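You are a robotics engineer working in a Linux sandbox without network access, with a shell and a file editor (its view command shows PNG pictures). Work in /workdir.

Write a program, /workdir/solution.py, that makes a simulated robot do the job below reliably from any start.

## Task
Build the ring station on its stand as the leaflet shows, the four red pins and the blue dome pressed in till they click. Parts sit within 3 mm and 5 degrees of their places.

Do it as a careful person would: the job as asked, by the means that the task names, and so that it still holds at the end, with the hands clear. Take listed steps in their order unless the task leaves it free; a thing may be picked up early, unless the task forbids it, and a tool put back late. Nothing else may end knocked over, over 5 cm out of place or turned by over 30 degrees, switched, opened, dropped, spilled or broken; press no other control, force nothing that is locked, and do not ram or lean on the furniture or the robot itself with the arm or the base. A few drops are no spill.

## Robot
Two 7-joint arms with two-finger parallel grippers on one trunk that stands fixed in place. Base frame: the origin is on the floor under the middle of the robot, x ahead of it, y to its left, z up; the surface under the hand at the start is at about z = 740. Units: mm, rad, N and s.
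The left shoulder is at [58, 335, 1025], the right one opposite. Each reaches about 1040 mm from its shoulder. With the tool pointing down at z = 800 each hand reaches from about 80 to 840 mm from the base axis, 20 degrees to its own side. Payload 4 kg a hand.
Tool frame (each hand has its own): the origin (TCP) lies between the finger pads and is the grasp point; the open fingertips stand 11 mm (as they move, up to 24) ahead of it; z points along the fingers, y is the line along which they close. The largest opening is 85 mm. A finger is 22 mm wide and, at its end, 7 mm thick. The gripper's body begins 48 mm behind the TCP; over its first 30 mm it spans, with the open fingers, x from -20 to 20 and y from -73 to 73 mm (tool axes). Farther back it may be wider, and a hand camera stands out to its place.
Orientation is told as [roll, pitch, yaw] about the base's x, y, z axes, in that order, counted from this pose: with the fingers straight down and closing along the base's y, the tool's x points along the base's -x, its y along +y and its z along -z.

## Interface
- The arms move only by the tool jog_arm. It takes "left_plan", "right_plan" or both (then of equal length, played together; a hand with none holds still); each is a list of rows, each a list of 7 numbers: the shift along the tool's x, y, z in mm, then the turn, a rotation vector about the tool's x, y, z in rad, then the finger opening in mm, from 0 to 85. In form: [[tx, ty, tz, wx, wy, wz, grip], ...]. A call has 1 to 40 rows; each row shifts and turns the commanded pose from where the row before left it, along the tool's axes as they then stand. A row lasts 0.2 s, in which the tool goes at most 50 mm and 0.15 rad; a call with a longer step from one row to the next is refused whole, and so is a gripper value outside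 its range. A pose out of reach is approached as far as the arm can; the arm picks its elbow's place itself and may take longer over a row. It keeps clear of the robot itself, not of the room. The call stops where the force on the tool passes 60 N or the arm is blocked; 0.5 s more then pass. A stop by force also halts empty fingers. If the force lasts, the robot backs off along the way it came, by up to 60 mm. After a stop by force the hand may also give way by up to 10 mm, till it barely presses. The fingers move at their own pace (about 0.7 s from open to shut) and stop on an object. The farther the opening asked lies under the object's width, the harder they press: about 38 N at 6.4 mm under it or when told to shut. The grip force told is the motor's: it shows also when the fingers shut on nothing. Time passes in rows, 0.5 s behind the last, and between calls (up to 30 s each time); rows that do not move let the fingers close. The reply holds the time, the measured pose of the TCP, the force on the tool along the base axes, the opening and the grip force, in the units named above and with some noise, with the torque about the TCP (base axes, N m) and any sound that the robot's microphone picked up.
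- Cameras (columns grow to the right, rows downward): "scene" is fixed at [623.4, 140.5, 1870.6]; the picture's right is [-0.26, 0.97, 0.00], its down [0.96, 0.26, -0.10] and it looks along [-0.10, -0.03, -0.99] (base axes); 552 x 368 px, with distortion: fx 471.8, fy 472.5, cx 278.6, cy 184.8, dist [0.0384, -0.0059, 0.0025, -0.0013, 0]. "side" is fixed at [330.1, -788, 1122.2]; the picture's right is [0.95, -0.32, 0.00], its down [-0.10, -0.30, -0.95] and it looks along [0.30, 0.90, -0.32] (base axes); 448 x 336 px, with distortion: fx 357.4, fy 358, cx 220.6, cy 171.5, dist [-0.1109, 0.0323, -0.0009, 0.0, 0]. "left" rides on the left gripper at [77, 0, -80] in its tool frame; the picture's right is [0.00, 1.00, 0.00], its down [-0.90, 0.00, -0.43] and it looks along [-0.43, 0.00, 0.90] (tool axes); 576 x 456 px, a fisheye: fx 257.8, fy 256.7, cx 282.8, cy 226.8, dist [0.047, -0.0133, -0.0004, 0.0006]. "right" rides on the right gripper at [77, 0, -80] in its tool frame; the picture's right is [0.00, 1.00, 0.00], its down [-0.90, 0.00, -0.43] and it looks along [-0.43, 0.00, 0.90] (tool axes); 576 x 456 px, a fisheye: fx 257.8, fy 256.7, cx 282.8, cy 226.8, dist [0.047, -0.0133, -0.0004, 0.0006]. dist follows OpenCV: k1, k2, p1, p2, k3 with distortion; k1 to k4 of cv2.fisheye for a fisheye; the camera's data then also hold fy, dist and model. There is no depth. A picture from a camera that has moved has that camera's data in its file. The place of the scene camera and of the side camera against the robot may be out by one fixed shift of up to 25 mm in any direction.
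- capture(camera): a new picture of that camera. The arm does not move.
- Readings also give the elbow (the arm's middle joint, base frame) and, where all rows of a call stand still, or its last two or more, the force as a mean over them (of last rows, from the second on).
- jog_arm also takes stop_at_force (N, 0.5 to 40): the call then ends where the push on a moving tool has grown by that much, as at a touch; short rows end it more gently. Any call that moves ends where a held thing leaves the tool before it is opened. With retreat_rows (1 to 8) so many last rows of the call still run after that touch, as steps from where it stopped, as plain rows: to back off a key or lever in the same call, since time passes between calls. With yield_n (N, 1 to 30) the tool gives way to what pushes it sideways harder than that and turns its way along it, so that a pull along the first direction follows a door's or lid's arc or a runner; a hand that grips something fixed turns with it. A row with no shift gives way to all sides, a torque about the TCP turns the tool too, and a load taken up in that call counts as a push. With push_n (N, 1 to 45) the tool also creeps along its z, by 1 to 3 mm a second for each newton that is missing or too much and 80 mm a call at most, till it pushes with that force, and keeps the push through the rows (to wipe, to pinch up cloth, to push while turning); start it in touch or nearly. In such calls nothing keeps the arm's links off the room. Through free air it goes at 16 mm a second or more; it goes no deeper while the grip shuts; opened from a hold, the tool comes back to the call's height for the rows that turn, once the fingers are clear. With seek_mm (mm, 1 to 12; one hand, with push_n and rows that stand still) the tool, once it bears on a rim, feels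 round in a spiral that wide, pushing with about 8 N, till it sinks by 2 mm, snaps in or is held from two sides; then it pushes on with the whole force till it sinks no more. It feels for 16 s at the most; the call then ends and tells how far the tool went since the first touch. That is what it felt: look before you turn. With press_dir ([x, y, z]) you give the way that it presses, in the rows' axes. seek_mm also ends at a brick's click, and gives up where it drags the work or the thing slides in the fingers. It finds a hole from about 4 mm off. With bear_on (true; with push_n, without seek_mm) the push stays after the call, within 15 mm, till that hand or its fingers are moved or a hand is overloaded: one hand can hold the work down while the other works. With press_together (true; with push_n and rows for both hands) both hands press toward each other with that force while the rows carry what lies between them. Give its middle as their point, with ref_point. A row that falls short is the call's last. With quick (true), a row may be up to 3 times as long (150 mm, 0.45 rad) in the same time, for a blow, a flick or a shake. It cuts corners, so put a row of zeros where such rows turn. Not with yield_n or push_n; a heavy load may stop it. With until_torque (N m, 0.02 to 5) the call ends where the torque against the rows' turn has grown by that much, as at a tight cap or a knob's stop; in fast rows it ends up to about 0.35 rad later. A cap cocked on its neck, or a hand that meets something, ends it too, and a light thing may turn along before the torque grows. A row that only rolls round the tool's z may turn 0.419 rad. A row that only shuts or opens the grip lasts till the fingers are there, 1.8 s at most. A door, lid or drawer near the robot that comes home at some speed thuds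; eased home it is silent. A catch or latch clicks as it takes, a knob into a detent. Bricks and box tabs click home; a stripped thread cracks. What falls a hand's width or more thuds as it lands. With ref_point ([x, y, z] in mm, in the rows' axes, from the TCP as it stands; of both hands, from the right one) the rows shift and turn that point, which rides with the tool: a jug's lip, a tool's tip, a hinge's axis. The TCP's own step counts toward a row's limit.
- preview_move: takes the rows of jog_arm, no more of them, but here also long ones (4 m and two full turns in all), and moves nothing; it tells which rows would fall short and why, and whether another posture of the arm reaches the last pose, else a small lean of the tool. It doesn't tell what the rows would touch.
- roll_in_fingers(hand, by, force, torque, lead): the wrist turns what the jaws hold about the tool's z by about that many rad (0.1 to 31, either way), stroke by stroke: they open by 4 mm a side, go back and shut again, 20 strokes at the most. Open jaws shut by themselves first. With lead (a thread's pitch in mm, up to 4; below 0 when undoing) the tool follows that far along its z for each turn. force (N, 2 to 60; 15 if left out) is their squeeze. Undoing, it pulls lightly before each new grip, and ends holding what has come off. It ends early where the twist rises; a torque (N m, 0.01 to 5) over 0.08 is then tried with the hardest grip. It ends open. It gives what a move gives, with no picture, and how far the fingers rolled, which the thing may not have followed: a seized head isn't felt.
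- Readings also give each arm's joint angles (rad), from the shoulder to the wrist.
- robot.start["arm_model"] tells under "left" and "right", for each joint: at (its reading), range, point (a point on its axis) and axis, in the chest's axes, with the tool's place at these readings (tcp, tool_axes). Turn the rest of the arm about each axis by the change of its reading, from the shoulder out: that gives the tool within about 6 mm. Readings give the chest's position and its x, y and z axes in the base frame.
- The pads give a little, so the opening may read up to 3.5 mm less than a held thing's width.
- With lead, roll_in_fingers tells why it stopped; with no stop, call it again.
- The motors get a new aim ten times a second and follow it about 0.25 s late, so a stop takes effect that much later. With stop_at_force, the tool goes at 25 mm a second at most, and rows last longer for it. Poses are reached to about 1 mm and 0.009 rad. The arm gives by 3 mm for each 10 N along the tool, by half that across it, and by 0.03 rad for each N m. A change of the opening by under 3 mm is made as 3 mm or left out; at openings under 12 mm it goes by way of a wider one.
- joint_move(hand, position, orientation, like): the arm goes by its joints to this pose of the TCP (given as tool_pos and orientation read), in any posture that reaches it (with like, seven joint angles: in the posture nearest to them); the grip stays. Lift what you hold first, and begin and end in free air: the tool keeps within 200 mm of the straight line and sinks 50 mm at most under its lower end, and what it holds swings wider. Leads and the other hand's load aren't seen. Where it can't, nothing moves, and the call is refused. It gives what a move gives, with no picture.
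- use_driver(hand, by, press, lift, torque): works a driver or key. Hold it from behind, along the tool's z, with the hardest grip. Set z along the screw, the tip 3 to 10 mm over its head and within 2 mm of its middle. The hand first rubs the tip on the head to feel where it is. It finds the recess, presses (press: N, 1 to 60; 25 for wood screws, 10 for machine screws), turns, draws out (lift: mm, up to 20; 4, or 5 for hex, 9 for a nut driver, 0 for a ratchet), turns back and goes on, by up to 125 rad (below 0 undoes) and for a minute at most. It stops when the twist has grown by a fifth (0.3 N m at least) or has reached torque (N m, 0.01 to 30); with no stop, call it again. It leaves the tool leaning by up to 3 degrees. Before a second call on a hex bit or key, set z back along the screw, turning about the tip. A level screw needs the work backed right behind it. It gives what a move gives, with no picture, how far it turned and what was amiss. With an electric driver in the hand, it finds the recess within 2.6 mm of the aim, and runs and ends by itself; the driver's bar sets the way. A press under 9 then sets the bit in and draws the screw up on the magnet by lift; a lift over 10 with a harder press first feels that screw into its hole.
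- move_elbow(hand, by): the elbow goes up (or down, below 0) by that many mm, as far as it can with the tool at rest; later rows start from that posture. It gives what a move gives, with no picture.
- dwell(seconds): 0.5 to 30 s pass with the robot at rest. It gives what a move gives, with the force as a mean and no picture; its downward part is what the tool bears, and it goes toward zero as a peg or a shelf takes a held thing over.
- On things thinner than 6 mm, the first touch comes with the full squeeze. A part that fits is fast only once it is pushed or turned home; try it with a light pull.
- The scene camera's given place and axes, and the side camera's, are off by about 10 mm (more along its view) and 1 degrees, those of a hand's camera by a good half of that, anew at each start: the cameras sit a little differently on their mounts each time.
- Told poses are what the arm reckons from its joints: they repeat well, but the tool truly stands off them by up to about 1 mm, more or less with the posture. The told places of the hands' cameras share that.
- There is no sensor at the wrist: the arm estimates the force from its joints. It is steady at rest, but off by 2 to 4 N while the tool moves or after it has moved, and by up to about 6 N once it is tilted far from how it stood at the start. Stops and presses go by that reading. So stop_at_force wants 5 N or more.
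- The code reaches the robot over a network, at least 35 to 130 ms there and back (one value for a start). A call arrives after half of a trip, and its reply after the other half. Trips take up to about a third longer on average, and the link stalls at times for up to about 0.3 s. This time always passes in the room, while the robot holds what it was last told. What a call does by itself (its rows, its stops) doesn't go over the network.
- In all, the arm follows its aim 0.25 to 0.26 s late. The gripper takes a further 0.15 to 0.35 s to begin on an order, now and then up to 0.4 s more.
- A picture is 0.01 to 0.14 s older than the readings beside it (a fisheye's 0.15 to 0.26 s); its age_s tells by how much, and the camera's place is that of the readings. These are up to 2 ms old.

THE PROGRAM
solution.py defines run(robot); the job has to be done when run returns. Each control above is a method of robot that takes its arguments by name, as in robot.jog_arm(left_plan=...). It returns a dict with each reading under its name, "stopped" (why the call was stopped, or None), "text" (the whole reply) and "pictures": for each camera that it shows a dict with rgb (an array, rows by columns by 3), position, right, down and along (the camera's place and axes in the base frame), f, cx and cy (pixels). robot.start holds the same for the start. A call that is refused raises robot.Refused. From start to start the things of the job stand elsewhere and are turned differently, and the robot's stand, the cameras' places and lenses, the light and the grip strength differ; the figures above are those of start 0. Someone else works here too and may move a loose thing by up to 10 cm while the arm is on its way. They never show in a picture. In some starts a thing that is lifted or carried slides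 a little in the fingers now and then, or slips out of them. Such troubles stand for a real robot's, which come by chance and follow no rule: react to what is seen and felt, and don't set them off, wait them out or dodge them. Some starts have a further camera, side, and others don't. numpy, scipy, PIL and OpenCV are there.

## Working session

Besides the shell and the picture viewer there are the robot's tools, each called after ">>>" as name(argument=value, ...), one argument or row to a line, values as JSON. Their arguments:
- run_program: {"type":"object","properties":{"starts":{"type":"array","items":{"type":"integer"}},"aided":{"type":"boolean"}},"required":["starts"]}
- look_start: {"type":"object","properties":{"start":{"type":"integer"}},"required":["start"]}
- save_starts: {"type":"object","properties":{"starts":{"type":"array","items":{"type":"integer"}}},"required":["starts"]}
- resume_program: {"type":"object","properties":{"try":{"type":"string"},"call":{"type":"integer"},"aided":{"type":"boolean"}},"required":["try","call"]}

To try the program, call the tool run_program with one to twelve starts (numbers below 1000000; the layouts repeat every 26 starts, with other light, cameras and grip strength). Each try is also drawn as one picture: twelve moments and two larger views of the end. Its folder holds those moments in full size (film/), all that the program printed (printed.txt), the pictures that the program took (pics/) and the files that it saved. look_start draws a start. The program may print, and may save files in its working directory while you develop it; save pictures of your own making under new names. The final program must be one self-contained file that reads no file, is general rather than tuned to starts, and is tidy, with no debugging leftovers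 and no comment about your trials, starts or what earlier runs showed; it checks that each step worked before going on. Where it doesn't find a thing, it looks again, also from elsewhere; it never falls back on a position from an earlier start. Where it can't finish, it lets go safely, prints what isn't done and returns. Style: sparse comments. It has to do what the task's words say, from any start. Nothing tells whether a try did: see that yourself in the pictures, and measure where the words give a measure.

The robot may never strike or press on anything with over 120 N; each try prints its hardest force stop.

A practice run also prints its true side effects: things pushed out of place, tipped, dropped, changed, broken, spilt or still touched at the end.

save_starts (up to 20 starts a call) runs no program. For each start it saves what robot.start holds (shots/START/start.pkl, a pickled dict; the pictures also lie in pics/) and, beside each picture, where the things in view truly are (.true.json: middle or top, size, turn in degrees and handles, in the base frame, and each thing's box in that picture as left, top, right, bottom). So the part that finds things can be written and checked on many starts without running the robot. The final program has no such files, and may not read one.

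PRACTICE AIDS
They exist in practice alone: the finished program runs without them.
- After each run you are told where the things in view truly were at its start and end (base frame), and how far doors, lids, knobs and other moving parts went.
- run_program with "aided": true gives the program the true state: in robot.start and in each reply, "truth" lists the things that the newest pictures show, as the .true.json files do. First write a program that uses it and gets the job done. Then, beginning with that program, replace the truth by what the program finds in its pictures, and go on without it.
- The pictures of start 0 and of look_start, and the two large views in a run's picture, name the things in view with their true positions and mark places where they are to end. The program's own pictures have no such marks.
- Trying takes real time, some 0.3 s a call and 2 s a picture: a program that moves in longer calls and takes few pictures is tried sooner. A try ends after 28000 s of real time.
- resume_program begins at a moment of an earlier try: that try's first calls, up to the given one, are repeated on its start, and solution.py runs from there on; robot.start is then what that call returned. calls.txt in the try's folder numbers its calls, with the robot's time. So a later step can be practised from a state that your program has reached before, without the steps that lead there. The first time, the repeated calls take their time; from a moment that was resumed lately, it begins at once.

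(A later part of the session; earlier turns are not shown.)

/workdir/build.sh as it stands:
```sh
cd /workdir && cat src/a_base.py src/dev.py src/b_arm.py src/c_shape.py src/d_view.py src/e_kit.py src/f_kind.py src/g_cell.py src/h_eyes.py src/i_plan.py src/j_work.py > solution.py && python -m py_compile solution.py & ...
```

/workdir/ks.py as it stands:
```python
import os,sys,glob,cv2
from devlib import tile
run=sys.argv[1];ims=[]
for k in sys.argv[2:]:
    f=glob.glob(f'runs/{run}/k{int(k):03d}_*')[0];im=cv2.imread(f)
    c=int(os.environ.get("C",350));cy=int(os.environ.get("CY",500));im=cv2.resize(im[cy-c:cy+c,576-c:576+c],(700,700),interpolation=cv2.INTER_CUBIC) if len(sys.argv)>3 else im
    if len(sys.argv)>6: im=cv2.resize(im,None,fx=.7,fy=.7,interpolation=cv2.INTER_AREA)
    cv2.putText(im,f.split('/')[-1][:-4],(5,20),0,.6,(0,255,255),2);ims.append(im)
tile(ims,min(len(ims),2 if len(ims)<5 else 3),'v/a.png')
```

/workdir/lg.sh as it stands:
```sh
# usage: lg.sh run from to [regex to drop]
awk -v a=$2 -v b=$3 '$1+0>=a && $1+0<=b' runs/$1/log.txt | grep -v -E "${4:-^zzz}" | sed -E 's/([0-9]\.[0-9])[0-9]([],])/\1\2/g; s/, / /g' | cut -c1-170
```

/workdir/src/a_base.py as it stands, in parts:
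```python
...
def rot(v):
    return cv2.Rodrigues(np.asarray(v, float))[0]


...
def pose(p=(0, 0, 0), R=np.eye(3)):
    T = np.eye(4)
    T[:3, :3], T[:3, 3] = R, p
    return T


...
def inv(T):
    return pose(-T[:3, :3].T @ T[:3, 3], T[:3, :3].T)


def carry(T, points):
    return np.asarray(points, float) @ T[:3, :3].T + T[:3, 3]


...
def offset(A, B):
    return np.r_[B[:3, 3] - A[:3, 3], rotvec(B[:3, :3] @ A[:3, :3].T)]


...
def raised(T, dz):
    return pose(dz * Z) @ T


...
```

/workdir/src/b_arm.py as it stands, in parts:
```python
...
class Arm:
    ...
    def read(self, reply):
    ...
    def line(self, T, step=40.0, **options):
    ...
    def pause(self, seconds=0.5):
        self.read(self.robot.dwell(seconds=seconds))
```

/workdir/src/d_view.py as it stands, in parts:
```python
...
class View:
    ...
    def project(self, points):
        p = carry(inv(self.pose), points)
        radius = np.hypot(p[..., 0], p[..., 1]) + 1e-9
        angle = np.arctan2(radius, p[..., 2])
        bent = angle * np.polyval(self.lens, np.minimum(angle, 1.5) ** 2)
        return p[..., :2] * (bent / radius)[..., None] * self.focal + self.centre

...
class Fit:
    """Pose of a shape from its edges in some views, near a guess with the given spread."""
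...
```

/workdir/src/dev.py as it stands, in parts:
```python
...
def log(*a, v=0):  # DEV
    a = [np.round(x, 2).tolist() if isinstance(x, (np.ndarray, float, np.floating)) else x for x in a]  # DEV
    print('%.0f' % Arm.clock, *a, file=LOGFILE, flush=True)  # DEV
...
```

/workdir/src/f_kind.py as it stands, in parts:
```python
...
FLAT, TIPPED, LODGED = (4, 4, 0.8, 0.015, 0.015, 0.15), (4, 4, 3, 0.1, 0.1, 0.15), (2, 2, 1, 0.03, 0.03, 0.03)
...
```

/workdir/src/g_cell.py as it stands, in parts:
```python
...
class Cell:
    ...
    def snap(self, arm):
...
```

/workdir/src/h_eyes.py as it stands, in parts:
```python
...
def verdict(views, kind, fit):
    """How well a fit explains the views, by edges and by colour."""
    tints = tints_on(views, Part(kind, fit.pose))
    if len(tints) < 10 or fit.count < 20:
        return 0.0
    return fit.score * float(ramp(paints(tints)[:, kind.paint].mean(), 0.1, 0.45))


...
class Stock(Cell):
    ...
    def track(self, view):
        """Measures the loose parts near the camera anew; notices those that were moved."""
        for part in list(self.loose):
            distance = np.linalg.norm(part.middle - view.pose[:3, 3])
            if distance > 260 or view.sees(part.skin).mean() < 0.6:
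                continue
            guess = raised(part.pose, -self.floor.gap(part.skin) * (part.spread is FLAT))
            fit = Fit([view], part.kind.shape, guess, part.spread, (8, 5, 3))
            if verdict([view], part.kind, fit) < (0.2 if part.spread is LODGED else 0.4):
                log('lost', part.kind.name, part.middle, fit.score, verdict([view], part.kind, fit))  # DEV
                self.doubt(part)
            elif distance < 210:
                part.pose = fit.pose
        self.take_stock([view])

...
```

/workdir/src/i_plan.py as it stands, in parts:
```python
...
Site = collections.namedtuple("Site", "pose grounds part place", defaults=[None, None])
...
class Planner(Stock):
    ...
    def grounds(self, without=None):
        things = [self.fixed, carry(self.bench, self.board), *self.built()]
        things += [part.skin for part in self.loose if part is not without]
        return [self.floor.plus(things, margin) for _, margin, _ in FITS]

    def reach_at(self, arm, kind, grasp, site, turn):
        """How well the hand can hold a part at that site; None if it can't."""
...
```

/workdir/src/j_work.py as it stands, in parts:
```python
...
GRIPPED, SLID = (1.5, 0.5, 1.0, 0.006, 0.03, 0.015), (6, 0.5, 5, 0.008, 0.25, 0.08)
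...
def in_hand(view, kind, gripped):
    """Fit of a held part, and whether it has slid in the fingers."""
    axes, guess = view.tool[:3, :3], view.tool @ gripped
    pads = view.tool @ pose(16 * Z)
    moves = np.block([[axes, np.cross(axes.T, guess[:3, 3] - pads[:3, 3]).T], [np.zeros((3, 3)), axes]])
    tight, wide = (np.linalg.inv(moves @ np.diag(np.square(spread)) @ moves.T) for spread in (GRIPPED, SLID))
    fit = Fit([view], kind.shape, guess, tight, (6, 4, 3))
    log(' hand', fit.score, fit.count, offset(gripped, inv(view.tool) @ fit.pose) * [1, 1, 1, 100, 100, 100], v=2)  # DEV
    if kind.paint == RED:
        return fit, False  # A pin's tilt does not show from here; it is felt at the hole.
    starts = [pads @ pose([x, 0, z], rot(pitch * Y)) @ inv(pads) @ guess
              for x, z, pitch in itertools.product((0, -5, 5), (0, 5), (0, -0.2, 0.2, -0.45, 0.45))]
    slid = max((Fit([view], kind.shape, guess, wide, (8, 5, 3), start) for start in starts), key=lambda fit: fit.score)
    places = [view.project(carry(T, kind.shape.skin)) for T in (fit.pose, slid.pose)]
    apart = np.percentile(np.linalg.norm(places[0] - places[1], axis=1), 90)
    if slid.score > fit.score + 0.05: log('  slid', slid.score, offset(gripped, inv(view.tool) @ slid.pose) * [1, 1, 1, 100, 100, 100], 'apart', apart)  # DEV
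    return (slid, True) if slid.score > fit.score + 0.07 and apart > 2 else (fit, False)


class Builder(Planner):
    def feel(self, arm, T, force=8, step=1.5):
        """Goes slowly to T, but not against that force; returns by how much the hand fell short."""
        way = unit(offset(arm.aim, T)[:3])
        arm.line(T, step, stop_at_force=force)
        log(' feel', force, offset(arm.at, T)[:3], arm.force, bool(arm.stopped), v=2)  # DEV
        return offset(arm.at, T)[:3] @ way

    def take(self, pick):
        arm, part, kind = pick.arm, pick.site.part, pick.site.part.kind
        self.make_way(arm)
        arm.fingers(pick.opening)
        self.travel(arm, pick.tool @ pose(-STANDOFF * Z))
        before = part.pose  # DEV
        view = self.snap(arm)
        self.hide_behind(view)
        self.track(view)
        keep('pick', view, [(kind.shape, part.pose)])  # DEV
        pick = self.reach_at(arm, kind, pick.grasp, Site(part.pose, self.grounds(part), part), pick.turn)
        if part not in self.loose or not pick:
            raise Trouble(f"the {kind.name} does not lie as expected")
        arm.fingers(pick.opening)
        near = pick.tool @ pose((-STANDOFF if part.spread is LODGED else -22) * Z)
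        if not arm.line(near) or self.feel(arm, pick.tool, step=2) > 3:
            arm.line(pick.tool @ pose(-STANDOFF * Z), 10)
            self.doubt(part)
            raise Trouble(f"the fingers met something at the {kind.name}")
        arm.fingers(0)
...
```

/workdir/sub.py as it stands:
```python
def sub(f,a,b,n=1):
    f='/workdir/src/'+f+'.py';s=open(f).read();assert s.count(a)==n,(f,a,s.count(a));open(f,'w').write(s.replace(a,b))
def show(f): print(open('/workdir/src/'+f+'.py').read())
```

```bash
cd /workdir && cat > /tmp/e2.py <<'E'
import sys;sys.path.insert(0,'/workdir')
from sub import sub
s=open('/workdir/src/j_work.py').read()
a=s.index('    tight, wide = (np.linalg.inv(moves');b=s.index('class Builder')
s=s[:a]+'''    tight, wide = (moves @ np.diag(np.square(spread)) @ moves.T for spread in (GRIPPED, SLID))
    starts = [pads @ pose([x, 0, z], rot(pitch * Y)) @ inv(pads) @ guess
              for x, z, pitch in itertools.product((0, -5, 5), (0, 5), (0, -0.2, 0.2, -0.45, 0.45))]
    if kind.clicks:  # The tilt of a pin or the dome does not show from here, only how far it has sunk.
        wide, starts = tight + np.diag([0, 0, 25, 0, 0, 0]), [raised(guess, -depth) for depth in (0, 4, 8)]

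    def weighed(spread, reaches, start):
        prior = np.linalg.inv(spread)
        fit = Fit([view], kind.shape, guess, prior, reaches, start)
        away = offset(guess, fit.pose)
        return fit.score - 0.02 * away @ prior @ away, fit

    merit, fit = weighed(tight, (6, 4, 3), guess)
    rival, slid = max((weighed(wide, (8, 5, 3), start) for start in starts), key=first)
    places = [view.project(carry(T, kind.shape.skin)) for T in (fit.pose, slid.pose)]
    apart = np.percentile(np.linalg.norm(places[0] - places[1], axis=1), 90)
    log(' hand', fit.score, fit.count, offset(gripped, inv(view.tool) @ fit.pose) * [1, 1, 1, 100, 100, 100], v=2)  # DEV
    if rival > merit + 0.05: log('  slid', kind.name, merit, rival, offset(gripped, inv(view.tool) @ slid.pose) * [1, 1, 1, 100, 100, 100], 'apart', apart)  # DEV
    return (slid, True) if rival > merit + 0.07 and apart > 1.2 else (fit, False)


'''+s[b:]
open('/workdir/src/j_work.py','w').write(s)
sub('j_work','''        arm.line(T, step, stop_at_force=force)
''','''        if arm.line(T, step, stop_at_force=force) and offset(arm.at, T)[:3] @ way > 2:
            log(' lag', offset(arm.at, T)[:3], arm.force)  # DEV
            arm.pause()
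''')
sub('j_work','''        before = part.pose  # DEV
        view = self.snap(arm)''','''        before, view = part.pose, self.snap(arm)''')
sub('j_work','''        pick = self.reach_at(arm, kind, pick.grasp, Site(part.pose, self.grounds(part), part), pick.turn)
''','''        barely_moved = np.abs(part.skin - carry(before, kind.shape.skin)).max() < 2
        pick = (self.reach_at(arm, kind, pick.grasp, Site(part.pose, self.grounds(part), part), pick.turn)
                or barely_moved and pick._replace(tool=part.pose @ inv(before) @ pick.tool))
''')
sub('h_eyes','''            if verdict([view], part.kind, fit) < (0.2 if part.spread is LODGED else 0.4):''','''            if max(verdict([view], part.kind, fit), fit.score - 0.2) < (0.2 if part.spread is LODGED else 0.4):''')
E
python /tmp/e2.py && sh build.sh && echo '{"grey beam":0.6,"white beam":0.6}' > drops.json
```

```text
1895 solution.py
```

>>> run_program(
  starts=[109,110,111,112],
  aided=true,
)

```text
start 109: the program ran to its end; ended at 3181 s after 1609 calls; force stops 0; side effects: none; picture: runs/019_start109/film.png
truly, at the start (base frame, mm): grey curved beam middle [499.0, 257.0, 752.0], turned -34.0 degrees; white curved beam middle [657.0, -273.0, 756.0], turned -87.0 degrees; grey curved beam middle [515.0, -78.0, 751.0], turned 83.0 degrees; white curved beam middle [634.0, -432.0, 753.0], turned -7.0 degrees; grey curved beam middle [497.0, 98.0, 752.0], turned -39.0 degrees; white curved beam middle [542.0, -261.0, 756.0], turned 116.0 degrees; grey curved beam middle [724.0, 138.0, 755.0], turned -179.0 degrees; white curved beam middle [782.0, -227.0, 756.0], turned 93.0 degrees; spoke cross middle [730.0, 372.0, 756.0], turned -99.0 degrees; striped drum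 middle [645.0, 227.0, 762.0], turned 60.0 degrees; red pin middle [738.0, -423.0, 751.0], turned -148.0 degrees; red pin middle [877.0, -262.0, 747.0], turned -21.0 degrees; red pin middle [810.0, -410.0, 756.0], turned -126.0 degrees; red pin middle [839.0, -355.0, 747.0], turned 4.0 degrees; blue dome middle [651.0, -160.0, 760.0], turned 46.0 degrees; pins drawer middle [158.0, -706.0, 787.0], slid to 0.0 (shut 0.0, open 115.0)
truly, at the end (base frame, mm): grey curved beam middle [722.0, 51.0, 787.0], turned -45.0 degrees; white curved beam middle [605.0, 0.0, 801.0], turned 91.0 degrees; grey curved beam middle [724.0, -48.0, 787.0], turned -134.0 degrees; white curved beam middle [673.0, 70.0, 801.0], turned 1.0 degrees; grey curved beam middle [624.0, 49.0, 787.0], turned 46.0 degrees; white curved beam middle [674.0, -68.0, 801.0], turned -179.0 degrees; grey curved beam middle [625.0, -49.0, 787.0], turned 136.0 degrees; white curved beam middle [439.0, -115.0, 747.0], turned 120.0 degrees; spoke cross middle [730.0, 372.0, 756.0], turned -99.0 degrees; striped drum middle [645.0, 227.0, 762.0], turned 60.0 degrees; red pin middle [738.0, -423.0, 751.0], turned -150.0 degrees; red pin middle [877.0, -262.0, 747.0], turned -21.0 degrees; red pin middle [811.0, -410.0, 756.0], turned -126.0 degrees; red pin middle [839.0, -355.0, 747.0], turned 4.0 degrees; blue dome middle [651.0, -161.0, 760.0], turned 47.0 degrees; pins drawer middle [158.0, -706.0, 787.0], slid to 0.0 (shut 0.0, open 115.0)
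truly, parts that move: pins drawer slides from 0 (shut) to 115 (open) mm: 0 at the start, 0 to 0 on the way, 0 at the end
Stopped, as the white beam did not go onto its place. Not in place: 2 x white beam, 4 x red pin, 1 x spoke cross, 1 x drum, 1 x blue dome.

start 110: the program ran to its end; ended at 3150 s after 1614 calls; force stops 0; side effects: none; picture: runs/019_start110/film.png
truly, at the start (base frame, mm): grey curved beam middle [486.0, 311.0, 755.0], turned -2.0 degrees; white curved beam middle [608.0, -365.0, 756.0], turned 85.0 degrees; grey curved beam middle [456.0, 113.0, 751.0], turned 64.0 degrees; white curved beam middle [414.0, -116.0, 747.0], turned -111.0 degrees; grey curved beam middle [635.0, 225.0, 755.0], turned -103.0 degrees; white curved beam middle [667.0, -143.0, 756.0], turned -89.0 degrees; grey curved beam middle [731.0, 243.0, 755.0], turned -93.0 degrees; white curved beam middle [851.0, -241.0, 747.0], turned -178.0 degrees; spoke cross middle [699.0, 505.0, 753.0], turned -149.0 degrees; striped drum middle [543.0, 464.0, 762.0], turned 93.0 degrees; red pin middle [670.0, -361.0, 756.0], turned 41.0 degrees; red pin middle [825.0, -411.0, 747.0], turned -35.0 degrees; red pin middle [530.0, -187.0, 756.0], turned -156.0 degrees; red pin middle [744.0, -376.0, 756.0], turned -104.0 degrees; blue dome middle [540.0, -279.0, 760.0], turned -110.0 degrees; project board middle [628.0, 50.0, 762.0], turned -90.0 degrees
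truly, at the end (base frame, mm): grey curved beam middle [673.0, 99.0, 787.0], turned -45.0 degrees; white curved beam middle [555.0, 50.0, 801.0], turned 90.0 degrees; grey curved beam middle [673.0, 0.0, 787.0], turned -135.0 degrees; white curved beam middle [624.0, -19.0, 801.0], turned 180.0 degrees; grey curved beam middle [575.0, 1.0, 787.0], turned 135.0 degrees; white curved beam middle [693.0, 50.0, 801.0], turned -90.0 degrees; grey curved beam middle [575.0, 99.0, 787.0], turned 45.0 degrees; white curved beam middle [624.0, 119.0, 801.0], turned 0.0 degrees; spoke cross middle [699.0, 506.0, 753.0], turned -148.0 degrees; striped drum middle [544.0, 464.0, 762.0], turned 93.0 degrees; red pin middle [670.0, -359.0, 756.0], turned 97.0 degrees; red pin middle [825.0, -411.0, 747.0], turned -35.0 degrees; red pin middle [529.0, -185.0, 756.0], turned 145.0 degrees; red pin middle [743.0, -376.0, 756.0], turned -163.0 degrees; blue dome middle [540.0, -279.0, 760.0], turned -110.0 degrees
Stopped, as found no way to take the white beam. Not in place: 1 x white beam, 4 x red pin, 1 x spoke cross, 1 x drum, 1 x blue dome.

start 111: the program ran to its end; ended at 287 s after 161 calls; force stops 0; side effects: none; picture: runs/019_start111/film.png
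truly, at the start (base frame, mm): grey curved beam middle [493.0, 240.0, 755.0], turned 9.0 degrees; white curved beam middle [539.0, -95.0, 756.0], turned -87.0 degrees; grey curved beam middle [704.0, 305.0, 755.0], turned -149.0 degrees; white curved beam middle [603.0, -90.0, 756.0], turned -92.0 degrees; grey curved beam middle [607.0, 468.0, 755.0], turned 102.0 degrees; white curved beam middle [711.0, -91.0, 756.0], turned -63.0 degrees; grey curved beam middle [429.0, 142.0, 751.0], turned 152.0 degrees; white curved beam middle [628.0, -337.0, 754.0], turned 42.0 degrees; spoke cross middle [730.0, 465.0, 756.0], turned 5.0 degrees; striped drum middle [469.0, 438.0, 759.0], turned -179.0 degrees; red pin middle [496.0, -164.0, 756.0], turned 114.0 degrees; red pin middle [624.0, -197.0, 756.0], turned -155.0 degrees; red pin middle [757.0, -333.0, 747.0], turned -65.0 degrees; red pin middle [757.0, -230.0, 756.0], turned -170.0 degrees; blue dome middle [434.0, 23.0, 751.0], turned 67.0 degrees; project board middle [628.0, 100.0, 762.0], turned -90.0 degrees
truly, at the end (base frame, mm): grey curved beam middle [493.0, 240.0, 755.0], turned 9.0 degrees; white curved beam middle [539.0, -95.0, 756.0], turned -87.0 degrees; grey curved beam middle [574.0, 51.0, 787.0], turned 135.0 degrees; white curved beam middle [603.0, -90.0, 756.0], turned -92.0 degrees; grey curved beam middle [703.0, 81.0, 768.0], turned -160.0 degrees; white curved beam middle [711.0, -91.0, 756.0], turned -63.0 degrees; grey curved beam middle [429.0, 142.0, 751.0], turned 152.0 degrees; white curved beam middle [628.0, -337.0, 754.0], turned 42.0 degrees; spoke cross middle [730.0, 465.0, 756.0], turned 5.0 degrees; striped drum middle [469.0, 438.0, 759.0], turned -179.0 degrees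; red pin middle [496.0, -164.0, 756.0], turned 114.0 degrees; red pin middle [624.0, -197.0, 756.0], turned -155.0 degrees; red pin middle [757.0, -333.0, 747.0], turned -65.0 degrees; red pin middle [757.0, -230.0, 756.0], turned -170.0 degrees; blue dome middle [434.0, 23.0, 751.0], turned 67.0 degrees
Stopped, as found no way to take the grey beam. Not in place: 3 x grey beam, 4 x white beam, 4 x red pin, 1 x spoke cross, 1 x drum, 1 x blue dome.

start 112: the program ran to its end; ended at 1126 s after 555 calls; force stops 0; side effects: none; picture: runs/019_start112/film.png
truly, at the start (base frame, mm): grey curved beam middle [464.0, 198.0, 746.0], turned -37.0 degrees; white curved beam middle [570.0, -271.0, 756.0], turned -136.0 degrees; grey curved beam middle [653.0, 294.0, 755.0], turned -92.0 degrees; white curved beam middle [653.0, -90.0, 756.0], turned -92.0 degrees; grey curved beam middle [520.0, 449.0, 754.0], turned -114.0 degrees; white curved beam middle [717.0, -93.0, 756.0], turned -89.0 degrees; grey curved beam middle [781.0, 293.0, 755.0], turned -93.0 degrees; white curved beam middle [852.0, -253.0, 753.0], turned -135.0 degrees; spoke cross middle [655.0, 495.0, 756.0], turned -180.0 degrees; striped drum middle [514.0, 348.0, 758.0], turned -163.0 degrees; red pin middle [768.0, -75.0, 756.0], turned 141.0 degrees; red pin middle [504.0, -78.0, 747.0], turned -154.0 degrees; red pin middle [671.0, -340.0, 747.0], turned -36.0 degrees; red pin middle [837.0, -163.0, 747.0], turned -3.0 degrees; blue dome middle [751.0, -348.0, 751.0], turned -154.0 degrees; project board middle [678.0, 100.0, 762.0], turned -90.0 degrees
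truly, at the end (base frame, mm): grey curved beam middle [723.0, 149.0, 787.0], turned -45.0 degrees; white curved beam middle [604.0, 100.0, 801.0], turned 90.0 degrees; grey curved beam middle [625.0, 51.0, 787.0], turned 135.0 degrees; white curved beam middle [673.0, 31.0, 801.0], turned 179.0 degrees; grey curved beam middle [625.0, 149.0, 787.0], turned 45.0 degrees; white curved beam middle [674.0, 169.0, 801.0], turned 0.0 degrees; grey curved beam middle [723.0, 51.0, 787.0], turned -135.0 degrees; white curved beam middle [743.0, 100.0, 801.0], turned -90.0 degrees; spoke cross middle [655.0, 495.0, 756.0], turned -180.0 degrees; striped drum middle [514.0, 348.0, 758.0], turned -163.0 degrees; red pin middle [669.0, 170.0, 769.0], turned 116.0 degrees; red pin middle [504.0, -78.0, 747.0], turned -154.0 degrees; red pin middle [671.0, -340.0, 747.0], turned -36.0 degrees; red pin middle [837.0, -163.0, 747.0], turned -3.0 degrees; blue dome middle [751.0, -348.0, 751.0], turned -154.0 degrees
Stopped, as found no way to take the red pin. Not in place: 4 x red pin, 1 x spoke cross, 1 x drum, 1 x blue dome.
```

```bash
cd /workdir; sh lg.sh 019_start111 130 300 "step|hand|stand|miss|feel|took|placed|refused" | sed 's/np.float64//g' | cut -c1-160; echo; sh lg.sh 019_start112 150 1200 "step|hand|stand|miss|feel|took|placed|refused|mirrored|rummage"| sed 's/np.float64//g' | cut -c1-140
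```

```text
149 plan grey beam left cost 0.28 g 0 from [597.6 465.3 774.2] [0.0 0.0 -1.0] 28.9 to [679.6 43.0 806.5] [0.0 0.0 -1.0] tilt 0.0
178 TROUBLE DEV drop of grey beam back 24
207 truth [('grey curved beam' [703.0 81.0 768.0] -160.0 180)]
207 rummage grey beam [((0.62) [702.0 82.0 768.0]) ((0.62) [702.0 82.0 768.0]) ((0.62) [702.0 82.0 768.0])]
207   mirrored grey beam 1.3
207 found grey beam [702.4 81.8 767.6] 3.13
207 TROUBLE found no way to take the grey beam
223 TROUBLE found no way to take the grey beam
228 TROUBLE found no way to take the grey beam
233 TROUBLE found no way to take the grey beam
238 TROUBLE found no way to take the grey beam
242 TROUBLE found no way to take the grey beam
247 TROUBLE found no way to take the grey beam
252 TROUBLE found no way to take the grey beam
256 TROUBLE found no way to take the grey beam
261 TROUBLE found no way to take the grey beam
266 TROUBLE found no way to take the grey beam
271 TROUBLE found no way to take the grey beam
276 TROUBLE found no way to take the grey beam
280 TROUBLE found no way to take the grey beam

177 plan grey beam left cost 0.84 g 2 from [527.0 449.7 777.3] [0.1 -0.2 -0.9] 29.26 to [614.2 153.5 808.6] [0.2 0.2 -0.9] tilt 0.0
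201   slid grey beam 0.57 0.62 [-1.5 -0.0 0.1 -0.0 -1.1 -2.0] apart 0.24
204   slid grey beam 0.62 0.67 [-1.4 -0.0 0.1 -0.0 -1.2 -2.0] apart 0.2
216 plan grey beam left cost 3.38 g 36 from [773.5 245.8 776.9] [0.1 0.2 -0.9] 29.16 to [684.1 22.0 808.7] [0.2 0.0 -0.9] tilt 0.0
241   slid grey beam 0.53 0.6 [-0.2 1.0 0.4 0.4 -2.3 2.6] apart 0.34
244   slid grey beam 0.55 0.61 [-0.2 1.0 0.4 0.3 -2.0 2.5] apart 0.27
255 plan white beam right cost 0.3 g 0 from [577.4 -278.5 775.4] [-0.0 0.0 -1.0] 28.9 to [594.6 100.3 819.3] [0.0 0.0 -1.0] tilt 0.0
284   slid white beam 0.77 0.82 [0.4 0.1 -1.6 -0.3 2.4 -0.1] apart 0.27
287   slid white beam 0.78 0.84 [0.4 0.1 -1.6 -0.4 2.4 -0.1] apart 0.31
298 plan white beam right cost 0.58 g 4 from [663.8 -94.4 777.0] [0.0 0.3 -0.9] 29.26 to [669.3 19.8 821.3] [0.3 -0.0 -0.9] tilt 0.0
328 TROUBLE DEV drop of white beam back 79
356 truth [('white curved beam' [659.0 -73.0 756.0] -121.0 0)]
356 found white beam [661.2 -74.6 754.8] 0.0
356 plan white beam right cost 0.53 g 4 from [665.8 -82.2 776.5] [0.1 0.2 -0.9] 29.26 to [669.6 19.8 821.3] [0.3 -0.0 -0.9] tilt 0.0
406 plan white beam left cost 1.68 g 21 from [726.9 -86.1 777.4] [0.0 -0.5 -0.8] 29.26 to [753.2 106.8 821.4] [-0.0 -0.5 -0.8] tilt 0.0
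434 TROUBLE DEV drop of white beam back 117
463 truth [('white curved beam' [767.0 -49.0 763.0] -80.0 170)]
463 found white beam [764.9 -50.3 763.4] 3.01
463 plan white beam left cost 14.76 g 262 from [754.3 -41.7 778.5] [0.1 -0.5 -0.8] 30.16 to [417.1 -89.5 812.7] [-0.7 -0.3 -0.5] tilt 1.5
490 lost red pin [776.1 -73.3 755.6] 0.14 0.03
490 found red pin [804.2 -73.7 757.2] 0.23
499  loose [0.0 0.0 0.0]
549 truth [('white curved beam' [453.0 -36.0 758.0] 172.0 90)]
586 found white beam [453.9 -35.8 755.6] 1.56
586 plan white beam right cost 12.39 g 122 from [396.1 -27.7 777.9] [0.5 -0.0 -0.8] 24.8 to [467.9 48.7 814.8] [-0.4 0.2 -0.8] tilt 1.07
663 truth [('white curved beam' [434.0 42.0 758.0] 44.0 90)]
663 found white beam [435.3 41.9 755.7] 1.57
663 plan white beam right cost 12.35 g 120 from [469.1 75.0 781.1] [-0.0 -0.0 -1.0] 24.8 to [462.7 66.1 779.7] [-0.4 0.2 -0.8] tilt 1.07
740 truth [('white curved beam' [435.0 27.0 747.0] 84.0 0)]
740 found white beam [433.5 28.0 745.9] 0.0
740 plan white beam left cost 2.24 g 1 from [425.5 28.8 765.5] [0.0 0.0 -1.0] 28.9 to [674.5 179.7 819.3] [0.0 0.0 -1.0] tilt 0.0
788 plan white beam right cost 2.82 g 24 from [847.7 -273.0 774.5] [0.3 0.3 -0.9] 29.21 to [751.3 81.0 821.5] [0.0 0.5 -0.8] tilt 0.0
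814 TROUBLE DEV drop of white beam back 56
846 truth [('white curved beam' [785.0 19.0 756.0] -114.0 0)]
846 found white beam [788.0 17.9 754.9] 0.0
846 plan white beam right cost 6.44 g 36 from [761.0 -22.9 776.7] [0.2 0.1 -0.9] 22.16 to [737.4 51.9 821.5] [0.1 0.2 -0.9] tilt 0.0
882   slid white beam 0.75 0.81 [0.5 1.0 -0.1 0.0 0.5 2.8] apart 0.24
886   slid white beam 0.75 0.82 [0.4 1.0 -0.1 0.0 0.7 2.9] apart 0.28
896 plan red pin left cost 0.57 g 9 from [788.3 -74.6 777.4] [0.6 0.0 -0.7] 25.75 to [634.2 185.5 833.0] [-0.2 -0.8 -0.5] tilt 1.57
936  lag [-0.2 1.4 -3.1] [-3.7 -2.2 4.1]
965  press left [0.0 0.0 -1.0] False 32.29 37.3
968 TROUBLE the red pin did not click
978 travel failed left False [0.3 0.8 0.0 1.1 -0.0 1.1 -1.5] [0.2 0.8 0.0 1.1 -0.0 1.1 -1.5] None
978 detour left [629.2 166.5 865.6]
1006  press left [0.0 0.0 -1.0] False -5.51 1.5
1007 TROUBLE the red pin did not click
1042 truth [('red pin' [669.0 170.0 769.0] 116.0 90)]
1042 found red pin [656.2 163.1 770.7] 1.39
1042 TROUBLE found no way to take the red pin
1053 TROUBLE found no way to take the red pin
1059 TROUBLE found no way to take the red pin
1066 TROUBLE found no way to take the red pin
1072 TROUBLE found no way to take the red pin
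1079 TROUBLE found no way to take the red pin
1085 TROUBLE found no way to take the red pin
1092 TROUBLE found no way to take the red pin
1098 TROUBLE found no way to take the red pin
1105 TROUBLE found no way to take the red pin
1111 TROUBLE found no way to take the red pin
1117 TROUBLE found no way to take the red pin
```

```bash
cd /workdir && sh lg.sh 019_start112 915 1010 "refused" | cut -c1-140 | head -50; ls runs/019_start112 | grep -E '_(9[2-9][0-9]|104[0-9]).jpg'; ls runs/019_start111 | grep rum
```

```text
916  took [0.4 0.0 0.4] opening 13.7 43.2 [-0.3 1.5 -2.7]
927  hand 0.44 106 [-0.9 -1.1 -0.2 0.2 -2.1 -0.6]
927  stand 0.67 1557 [0.0 -0.4 -0.0 0.1 -0.1 -0.2]
927  miss [0.3 -0.6 -47.4 1.9 -1.3 -0.0]
930  hand 0.42 106 [-0.7 -1.1 -0.5 0.2 -1.7 -0.7]
930  stand 0.63 1509 [-0.3 0.1 0.3 0.1 -0.1 -0.0]
930  miss [0.1 -0.5 -37.5 -0.3 0.2 -0.0]
936  lag [-0.2 1.4 -3.1] [-3.7 -2.2 4.1]
937  feel 8 [-0.2 1.4 -3.1] [-3.8 -2.2 4.2] False
952    step [-2.9 1.0 20.5] [0.2 -0.4 32.8] 3.6 []
953    step [-3.2 1.5 18.0] [0.0 -0.0 32.7] 6.4 []
954    step [-3.3 1.5 15.5] [0.2 -0.4 32.6] 9.0 []
955    step [-3.6 2.0 13.0] [0.7 -0.2 32.6] 12.8 []
957    step [-4.5 2.3 10.5] [0.0 -0.3 32.5] 16.0 []
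958    step [-4.6 2.6 8.0] [1.0 0.5 32.4] 18.3 []
959    step [-5.8 2.0 5.5] [0.0 -0.5 32.3] 21.1 []
960    step [-5.9 2.6 3.0] [0.3 -0.7 32.2] 25.1 []
962    step [-6.3 3.5 0.5] [0.5 -0.3 32.2] 28.0 []
963    step [-7.0 3.9 -2.0] [1.1 0.4 32.3] 30.6 []
964    step [-8.4 3.4 -4.5] [-0.0 0.1 32.2] 34.3 []
965    step [-8.3 3.3 -7.0] [0.2 -0.4 32.2] 37.3 []
965  press left [0.0 0.0 -1.0] False 32.29 37.3
968 TROUBLE the red pin did not click
978 travel failed left False [0.3 0.8 0.0 1.1 -0.0 1.1 -1.5] [0.2 0.8 0.0 1.1 -0.0 1.1 -1.5] None
978 detour left [629.2 166.5 865.6]
992    step [0.1 -0.1 20.5] [0.2 -0.0 20.3] 0.2 []
993    step [-0.1 -0.1 18.0] [0.4 0.1 18.0] 0.5 []
994    step [-0.6 -0.2 15.5] [-0.4 -0.4 15.3] 0.1 []
996    step [-0.1 0.2 13.0] [-0.1 0.6 12.9] 0.0 []
997    step [0.0 -0.4 10.5] [0.3 -0.5 10.7] -0.1 []
998    step [-0.4 0.1 8.0] [0.2 0.6 8.2] 0.0 []
999    step [-0.7 -0.5 5.5] [-0.4 -0.4 5.6] 1.1 []
1001    step [-0.1 -0.0 3.0] [0.0 -0.0 3.0] 0.4 []
1002    step [-0.2 -0.0 0.5] [0.4 0.1 0.8] 0.4 []
1003    step [-0.8 -0.1 -2.0] [-0.3 -0.0 -1.5] -0.2 []
1004    step [-0.3 -0.1 -4.5] [-0.0 -0.3 -3.7] 1.2 []
1006    step [-0.3 0.1 -7.0] [0.0 0.8 -5.5] 1.5 []
1006  press left [0.0 0.0 -1.0] False -5.51 1.5
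1007 TROUBLE the red pin did not click
k067_hand_927.jpg
k068_hand_930.jpg
k069_rum_1042.jpg
k070_rum_1042.jpg
k071_rum_1042.jpg
k072_rum_1042.jpg
k006_rum_207.jpg
k007_rum_207.jpg
k008_rum_207.jpg
k009_rum_207.jpg
rum_207.pkl
```

```bash
cd /workdir && ls runs/019_start112 | grep -E 'k06[5-6]'; C=260 CY=470 python ks.py 019_start112 66 67 68 69 70 71; cp v/a.png v/b.png;  C=300 CY=420 python ks.py 019_start111 6 7 8 9 5
```

```text
k065_placed_895.jpg
k066_pick_909.jpg
```

View /workdir/v/b.png

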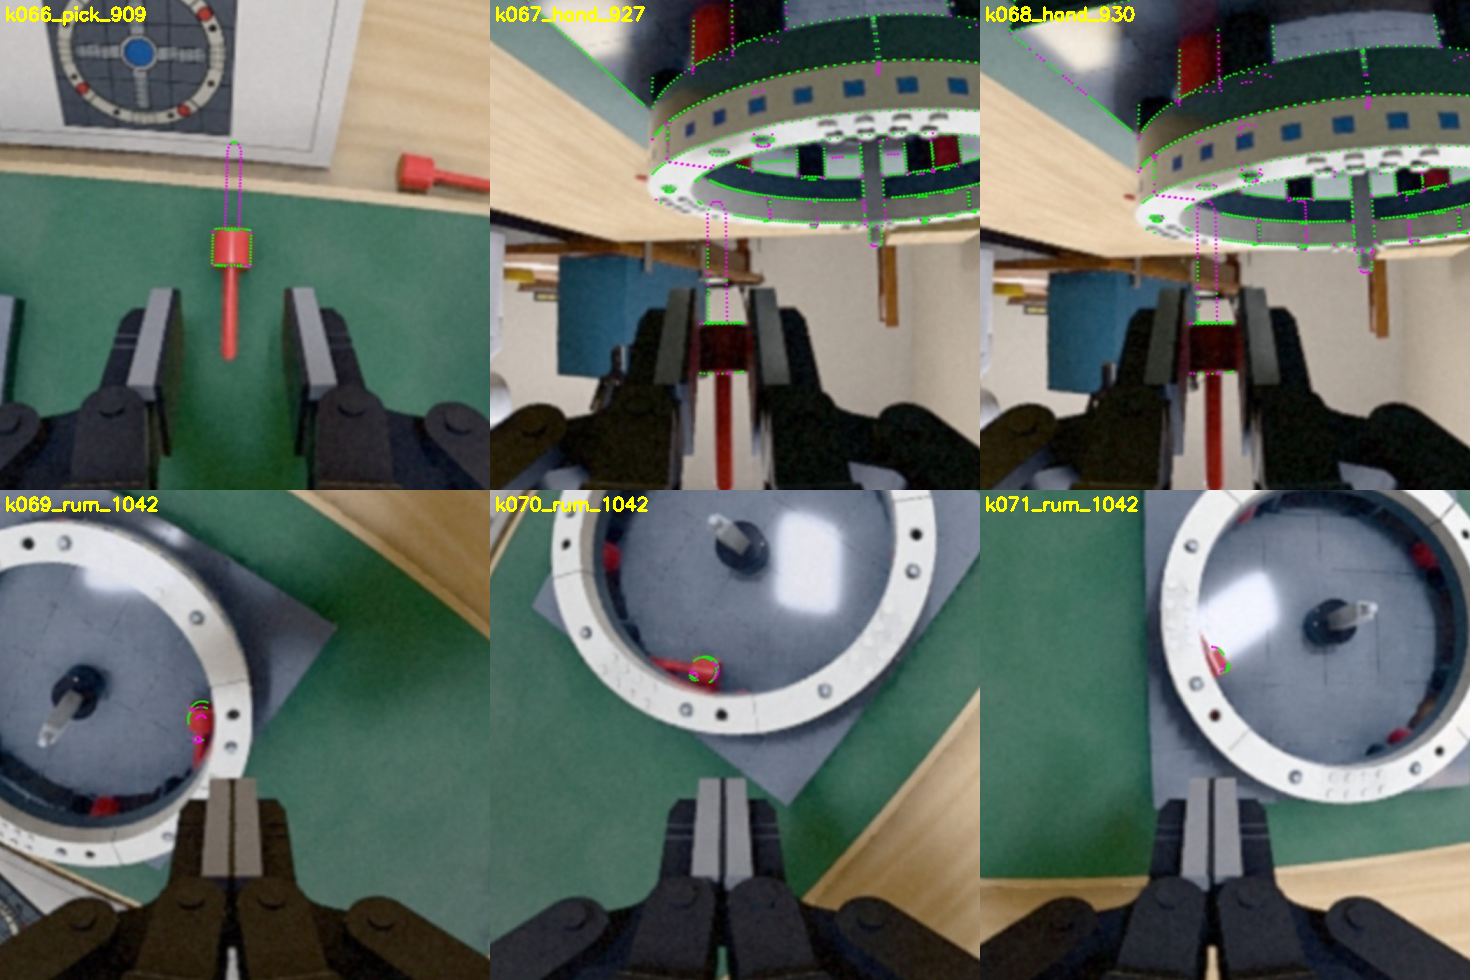

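View /workdir/v/a.png

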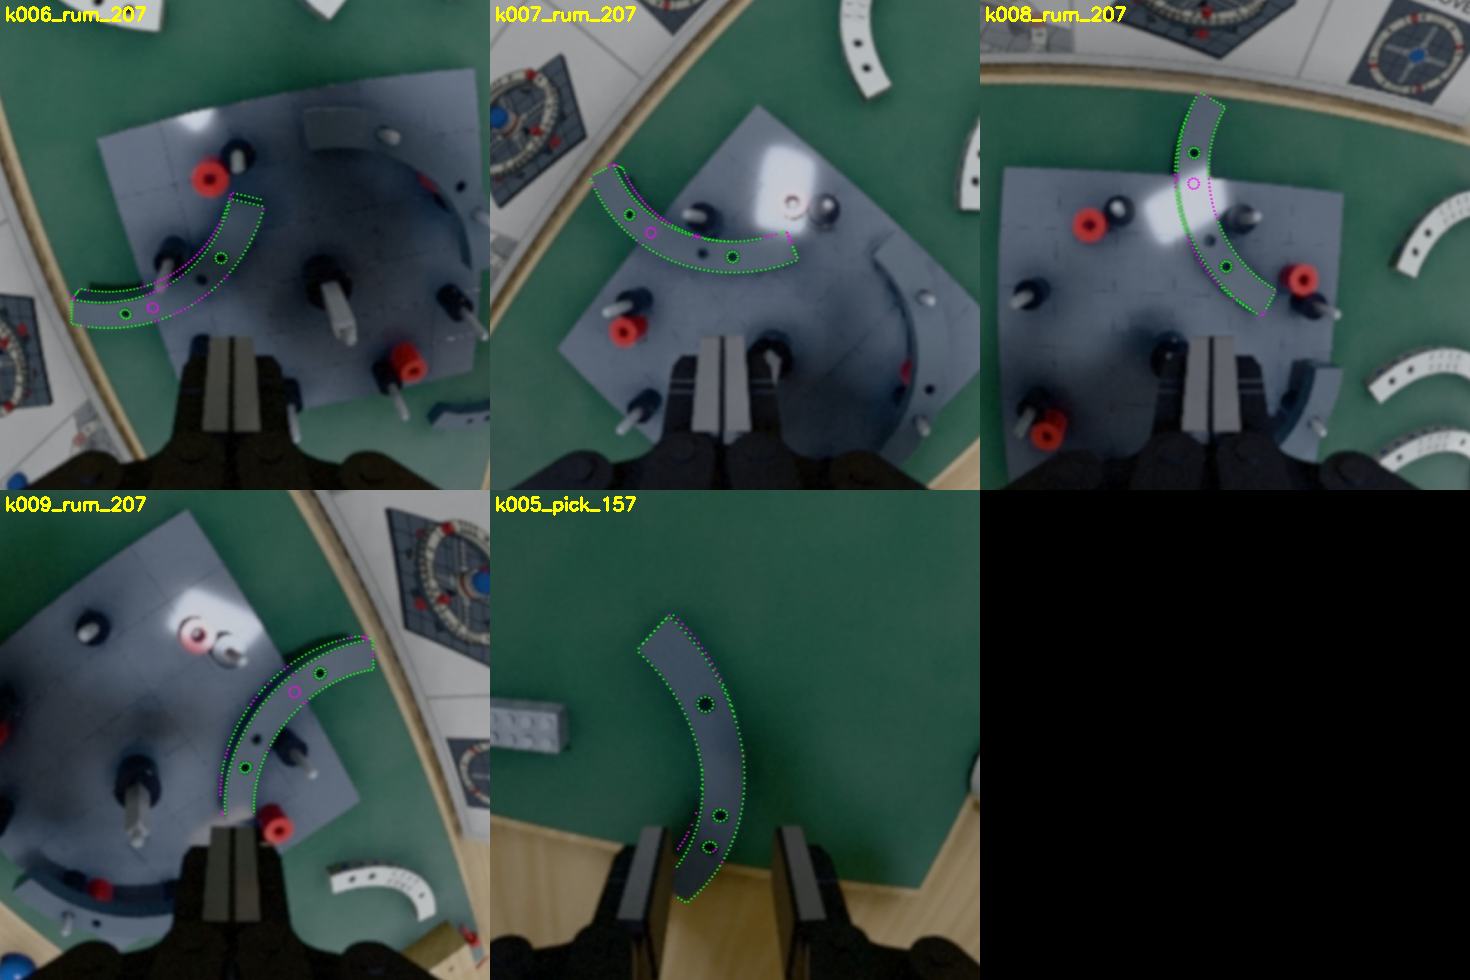

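```bash
cd /workdir && cat > sto.sh <<'E'
# usage: sto.sh run t0 t1 -> compact story
sh lg.sh $1 $2 $3 "step| hand |stand [0-9]|miss|feel|took|refused|mirrored|rummage|slid|lag|detour|travel failed|placed 0.[4-9]|truth \[\]|loose \[0.0 0.0 0.0" | sed -E 's/np.float64//g; s/\.[0-9]([] ])/\1/g; s/curved //; s/ from \[([-0-9 ]*)\] \[[^]]*\] [0-9.]* to \[([-0-9 ]*)\] \[[^]]*\]/ \1 > \2/' | cut -c1-${W:-110}
E
sh sto.sh 019_start109 140 3200 | head -120
```

```text
156 TROUBLE DEV drop of grey beam back 0
185 truth [('grey beam' [624 49 787] 45 0)]
185 found grey beam [622 49 786] 0.01
185 seated grey beam
185 plan grey beam left cost 0.94 g 8 493 271 770 > 625 -63 806 tilt 0.0
228 TROUBLE DEV drop of grey beam back 0
259 truth [('grey beam' [647 -28 768] 147 180)]
259 found grey beam [647 -26 768] 3.14
259 plan grey beam left cost 18 g 894 679 -51 790 > 423 68 766 tilt 1.81
296  loose [-4 -4 1]
347 truth [('grey beam' [421 3 746] -75 180)]
347 found grey beam [419 2 746] 3.14
347 plan grey beam left cost 1.39 g 0 724 126 774 > 617 -56 806 tilt 0.0
395 plan grey beam left cost 1.87 g 2 500 -81 770 > 726 58 809 tilt 0.0
423 TROUBLE DEV drop of grey beam back 108
447 truth [('grey beam' [644 -5 784] -30 90)]
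447 found grey beam [643 -4 782] 1.57
447 plan grey beam left cost 13.18 g 379 628 4 800 > 410 178 776 tilt 1.07
480  loose [0 0 0]
521 truth [('grey beam' [421 172 746] -33 0)]
521 found grey beam [422 173 746] 0.0
521 plan grey beam right cost 1 g 12 438 170 768 > 717 -66 809 tilt 0.0
573 plan grey beam right cost 15 g 896 417 56 769 > 420 29 829 tilt 1.81
637 truth [('grey beam' [427 24 758] -104 90)]
637 found grey beam [427 23 755] 1.58
637 plan grey beam right cost 12.38 g 122 413 -32 778 > 467 -138 815 tilt 1.07
710 truth [('grey beam' [442 -113 758] -12 90)]
710 found grey beam [441 -113 755] 1.57
710 plan grey beam left cost 12.39 g 120 487 -123 781 > 456 -40 780 tilt 1.07
773 truth [('grey beam' [426 -8 746] -28 0)]
773 found grey beam [427 -7 746] 0.0
773 plan grey beam left cost 2.62 g 26 413 7 768 > 715 68 809 tilt 0.0
836 plan white beam right cost 0.19 g 0 532 -266 774 > 674 -78 819 tilt 0.0
865 TROUBLE DEV drop of white beam back 154
886 truth [('white beam' [567 -219 756] 139 0)]
886 found white beam [564 -220 755] 0.03
886 plan white beam right cost 0.14 g 0 559 -225 775 > 672 -78 819 tilt 0.0
934 plan white beam right cost 0.27 g 1 665 -272 775 > 592 0 819 tilt 0.0
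963 TROUBLE DEV drop of white beam back 0
1002 truth [('white beam' [603 0 801] 91 0)]
1002 found white beam [843 -162 745] 0.64
1002 plan white beam right cost 0.39 g 1 634 -425 773 > 593 -0 819 tilt 0.0
1050  wiggle [0 0 -0] [-1 0 10] None
1064  wiggle [1 1 0] [-1 2 9] None
1077  wiggle [1 0 -0] [-0 -1 9] None
1079 TROUBLE the white beam did not go onto its place
1126 truth [('white beam' [604 0 801] 91 0) ('white curved beam' [440 116 747] 61 0)]
1126 found white beam [438 116 746] 0.0
1126 plan white beam left cost 0.31 g 0 431 120 765 > 593 -0 819 tilt 0.0
1171  wiggle [0 -0 0] [-2 1 9] None
1185  wiggle [2 -0 0] [-1 0 10] None
1199  wiggle [2 -1 0] [-0 -0 9] None
1200 TROUBLE the white beam did not go onto its place
1239 truth [('white beam' [604 0 801] 91 0) ('white curved beam' [435 129 747] 150 0)]
1239 found white beam [434 126 746] 0.0
1239 plan white beam left cost 0.16 g 0 430 119 765 > 593 -0 819 tilt 0.0
1281  wiggle [1 -0 -0] [-2 0 10] None
1295  wiggle [1 -0 0] [-1 0 9] None
1309  wiggle [2 -1 0] [-0 0 10] None
1310 TROUBLE the white beam did not go onto its place
1352 truth [('white beam' [604 0 801] 91 0) ('white curved beam' [439 -115 747] 120 0)]
1352 found white beam [435 -115 746] 0.0
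1352 plan white beam left cost 2.46 g 2 431 -123 768 > 592 -3 822 tilt 0.0
1400  wiggle [0 -0 -0] [-2 2 9] None
1414  wiggle [1 -0 -0] [-1 1 10] None
1428  wiggle [1 -0 0] [-1 -0 10] None
1429 TROUBLE the white beam did not go onto its place
1465 truth [('white beam' [604 0 801] 91 0) ('white curved beam' [435 129 747] 150 0)]
1465 found white beam [434 126 746] 0.0
1465 plan white beam right cost 2.58 g 3 426 122 768 > 593 3 821 tilt 0.0
1511  wiggle [0 -0 0] [-0 1 9] None
1525  wiggle [1 -0 -0] [0 0 8] None
1540  wiggle [1 0 0] [0 0 8] None
1541 TROUBLE the white beam did not go onto its place
1579 truth [('white beam' [604 0 801] 91 0) ('white curved beam' [436 -128 747] 31 0)]
1579 found white beam [434 -126 746] 0.0
1579 plan white beam right cost 4.45 g 3 433 -117 768 > 592 4 822 tilt 0.0
1624  wiggle [1 0 -0] [-1 -0 9] None
1638  wiggle [1 0 -0] [-0 1 8] None
1654  wiggle [2 0 0] [1 0 9] None
1656 TROUBLE the white beam did not go onto its place
1695 truth [('white beam' [603 0 801] 91 0) ('white curved beam' [436 -129 747] 31 0)]
1695 found white beam [434 -127 746] 0.0
1695 plan white beam left cost 4.57 g 7 439 -115 766 > 682 79 819 tilt 0.0
1750 plan white beam right cost 1.38 g 13 770 -220 777 > 594 6 821 tilt 0.0
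1772 TROUBLE DEV drop of white beam back 108
1800 truth [('white beam' [603 0 801] 91 0) ('white curved beam' [655 -146 756] 161 175)]
1800 found white beam [653 -144 755] 3.14
1800 plan white beam left cost 14.97 g 539 600 -137 778 > 428 30 829 tilt 1.81
1870 truth [('white beam' [603 0 801] 91 0) ('white curved beam' [423 16 758] 122 90)]
1870 found white beam [423 15 756] 1.57
1870 plan white beam left cost 12.36 g 470 448 -24 781 > 473 -22 780 tilt 1.07
1933 truth [('white beam' [603 0 801] 91 0) ('white curved beam' [436 4 747] 117 0)]
1933 found white beam [434 2 746] 0.0
1933 plan white beam right cost 0.23 g 1 426 -1 765 > 594 -0 819 tilt 0.0
1979  wiggle [1 0 0] [-1 1 9] None
1993  wiggle [2 1 -0] [0 -1 9] None
2007  wiggle [1 0 -0] [2 1 9] None
2008 TROUBLE the white beam did not go onto its place
2056 truth [('white beam' [604 0 801] 91 0) ('white curved beam' [440 117 747] 61 0)]
2056 found white beam [438 117 746] 0.0
2056 plan white beam right cost 2.12 g 1 431 121 765 > 594 -0 819 tilt 0.0
2102  wiggle [1 0 0] [0 2 8] None
2115  wiggle [1 1 -0] [1 0 8] None
2129  wiggle [2 0 -0] [0 -1 8] None
2131 TROUBLE the white beam did not go onto its place
2177 truth [('white beam' [604 0 801] 91 0) ('white curved beam' [440 117 747] 60 0)]
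2177 found white beam [438 116 746] 0.0
2177 plan white beam left cost 2.32 g 0 431 120 765 > 594 -0 819 tilt 0.0
2223  wiggle [0 -0 -0] [-1 2 9] None
2237  wiggle [1 -1 -0] [-0 -0 9] None
2251  wiggle [1 -1 -0] [0 -0 8] None
2252 TROUBLE the white beam did not go onto its place
2294 truth [('white beam' [604 0 801] 91 0) ('white curved beam' [439 -114 747] 120 0)]
2294 found white beam [436 -115 746] 0.0
2294 plan white beam left cost 4.12 g 0 429 -119 766 > 592 0 819 tilt 0.0
2337  wiggle [0 -0 0] [-1 0 10] None
2351  wiggle [1 -1 -0] [0 0 9] None
2365  wiggle [1 -1 0] [0 -0 9] None
2366 TROUBLE the white beam did not go onto its place
```

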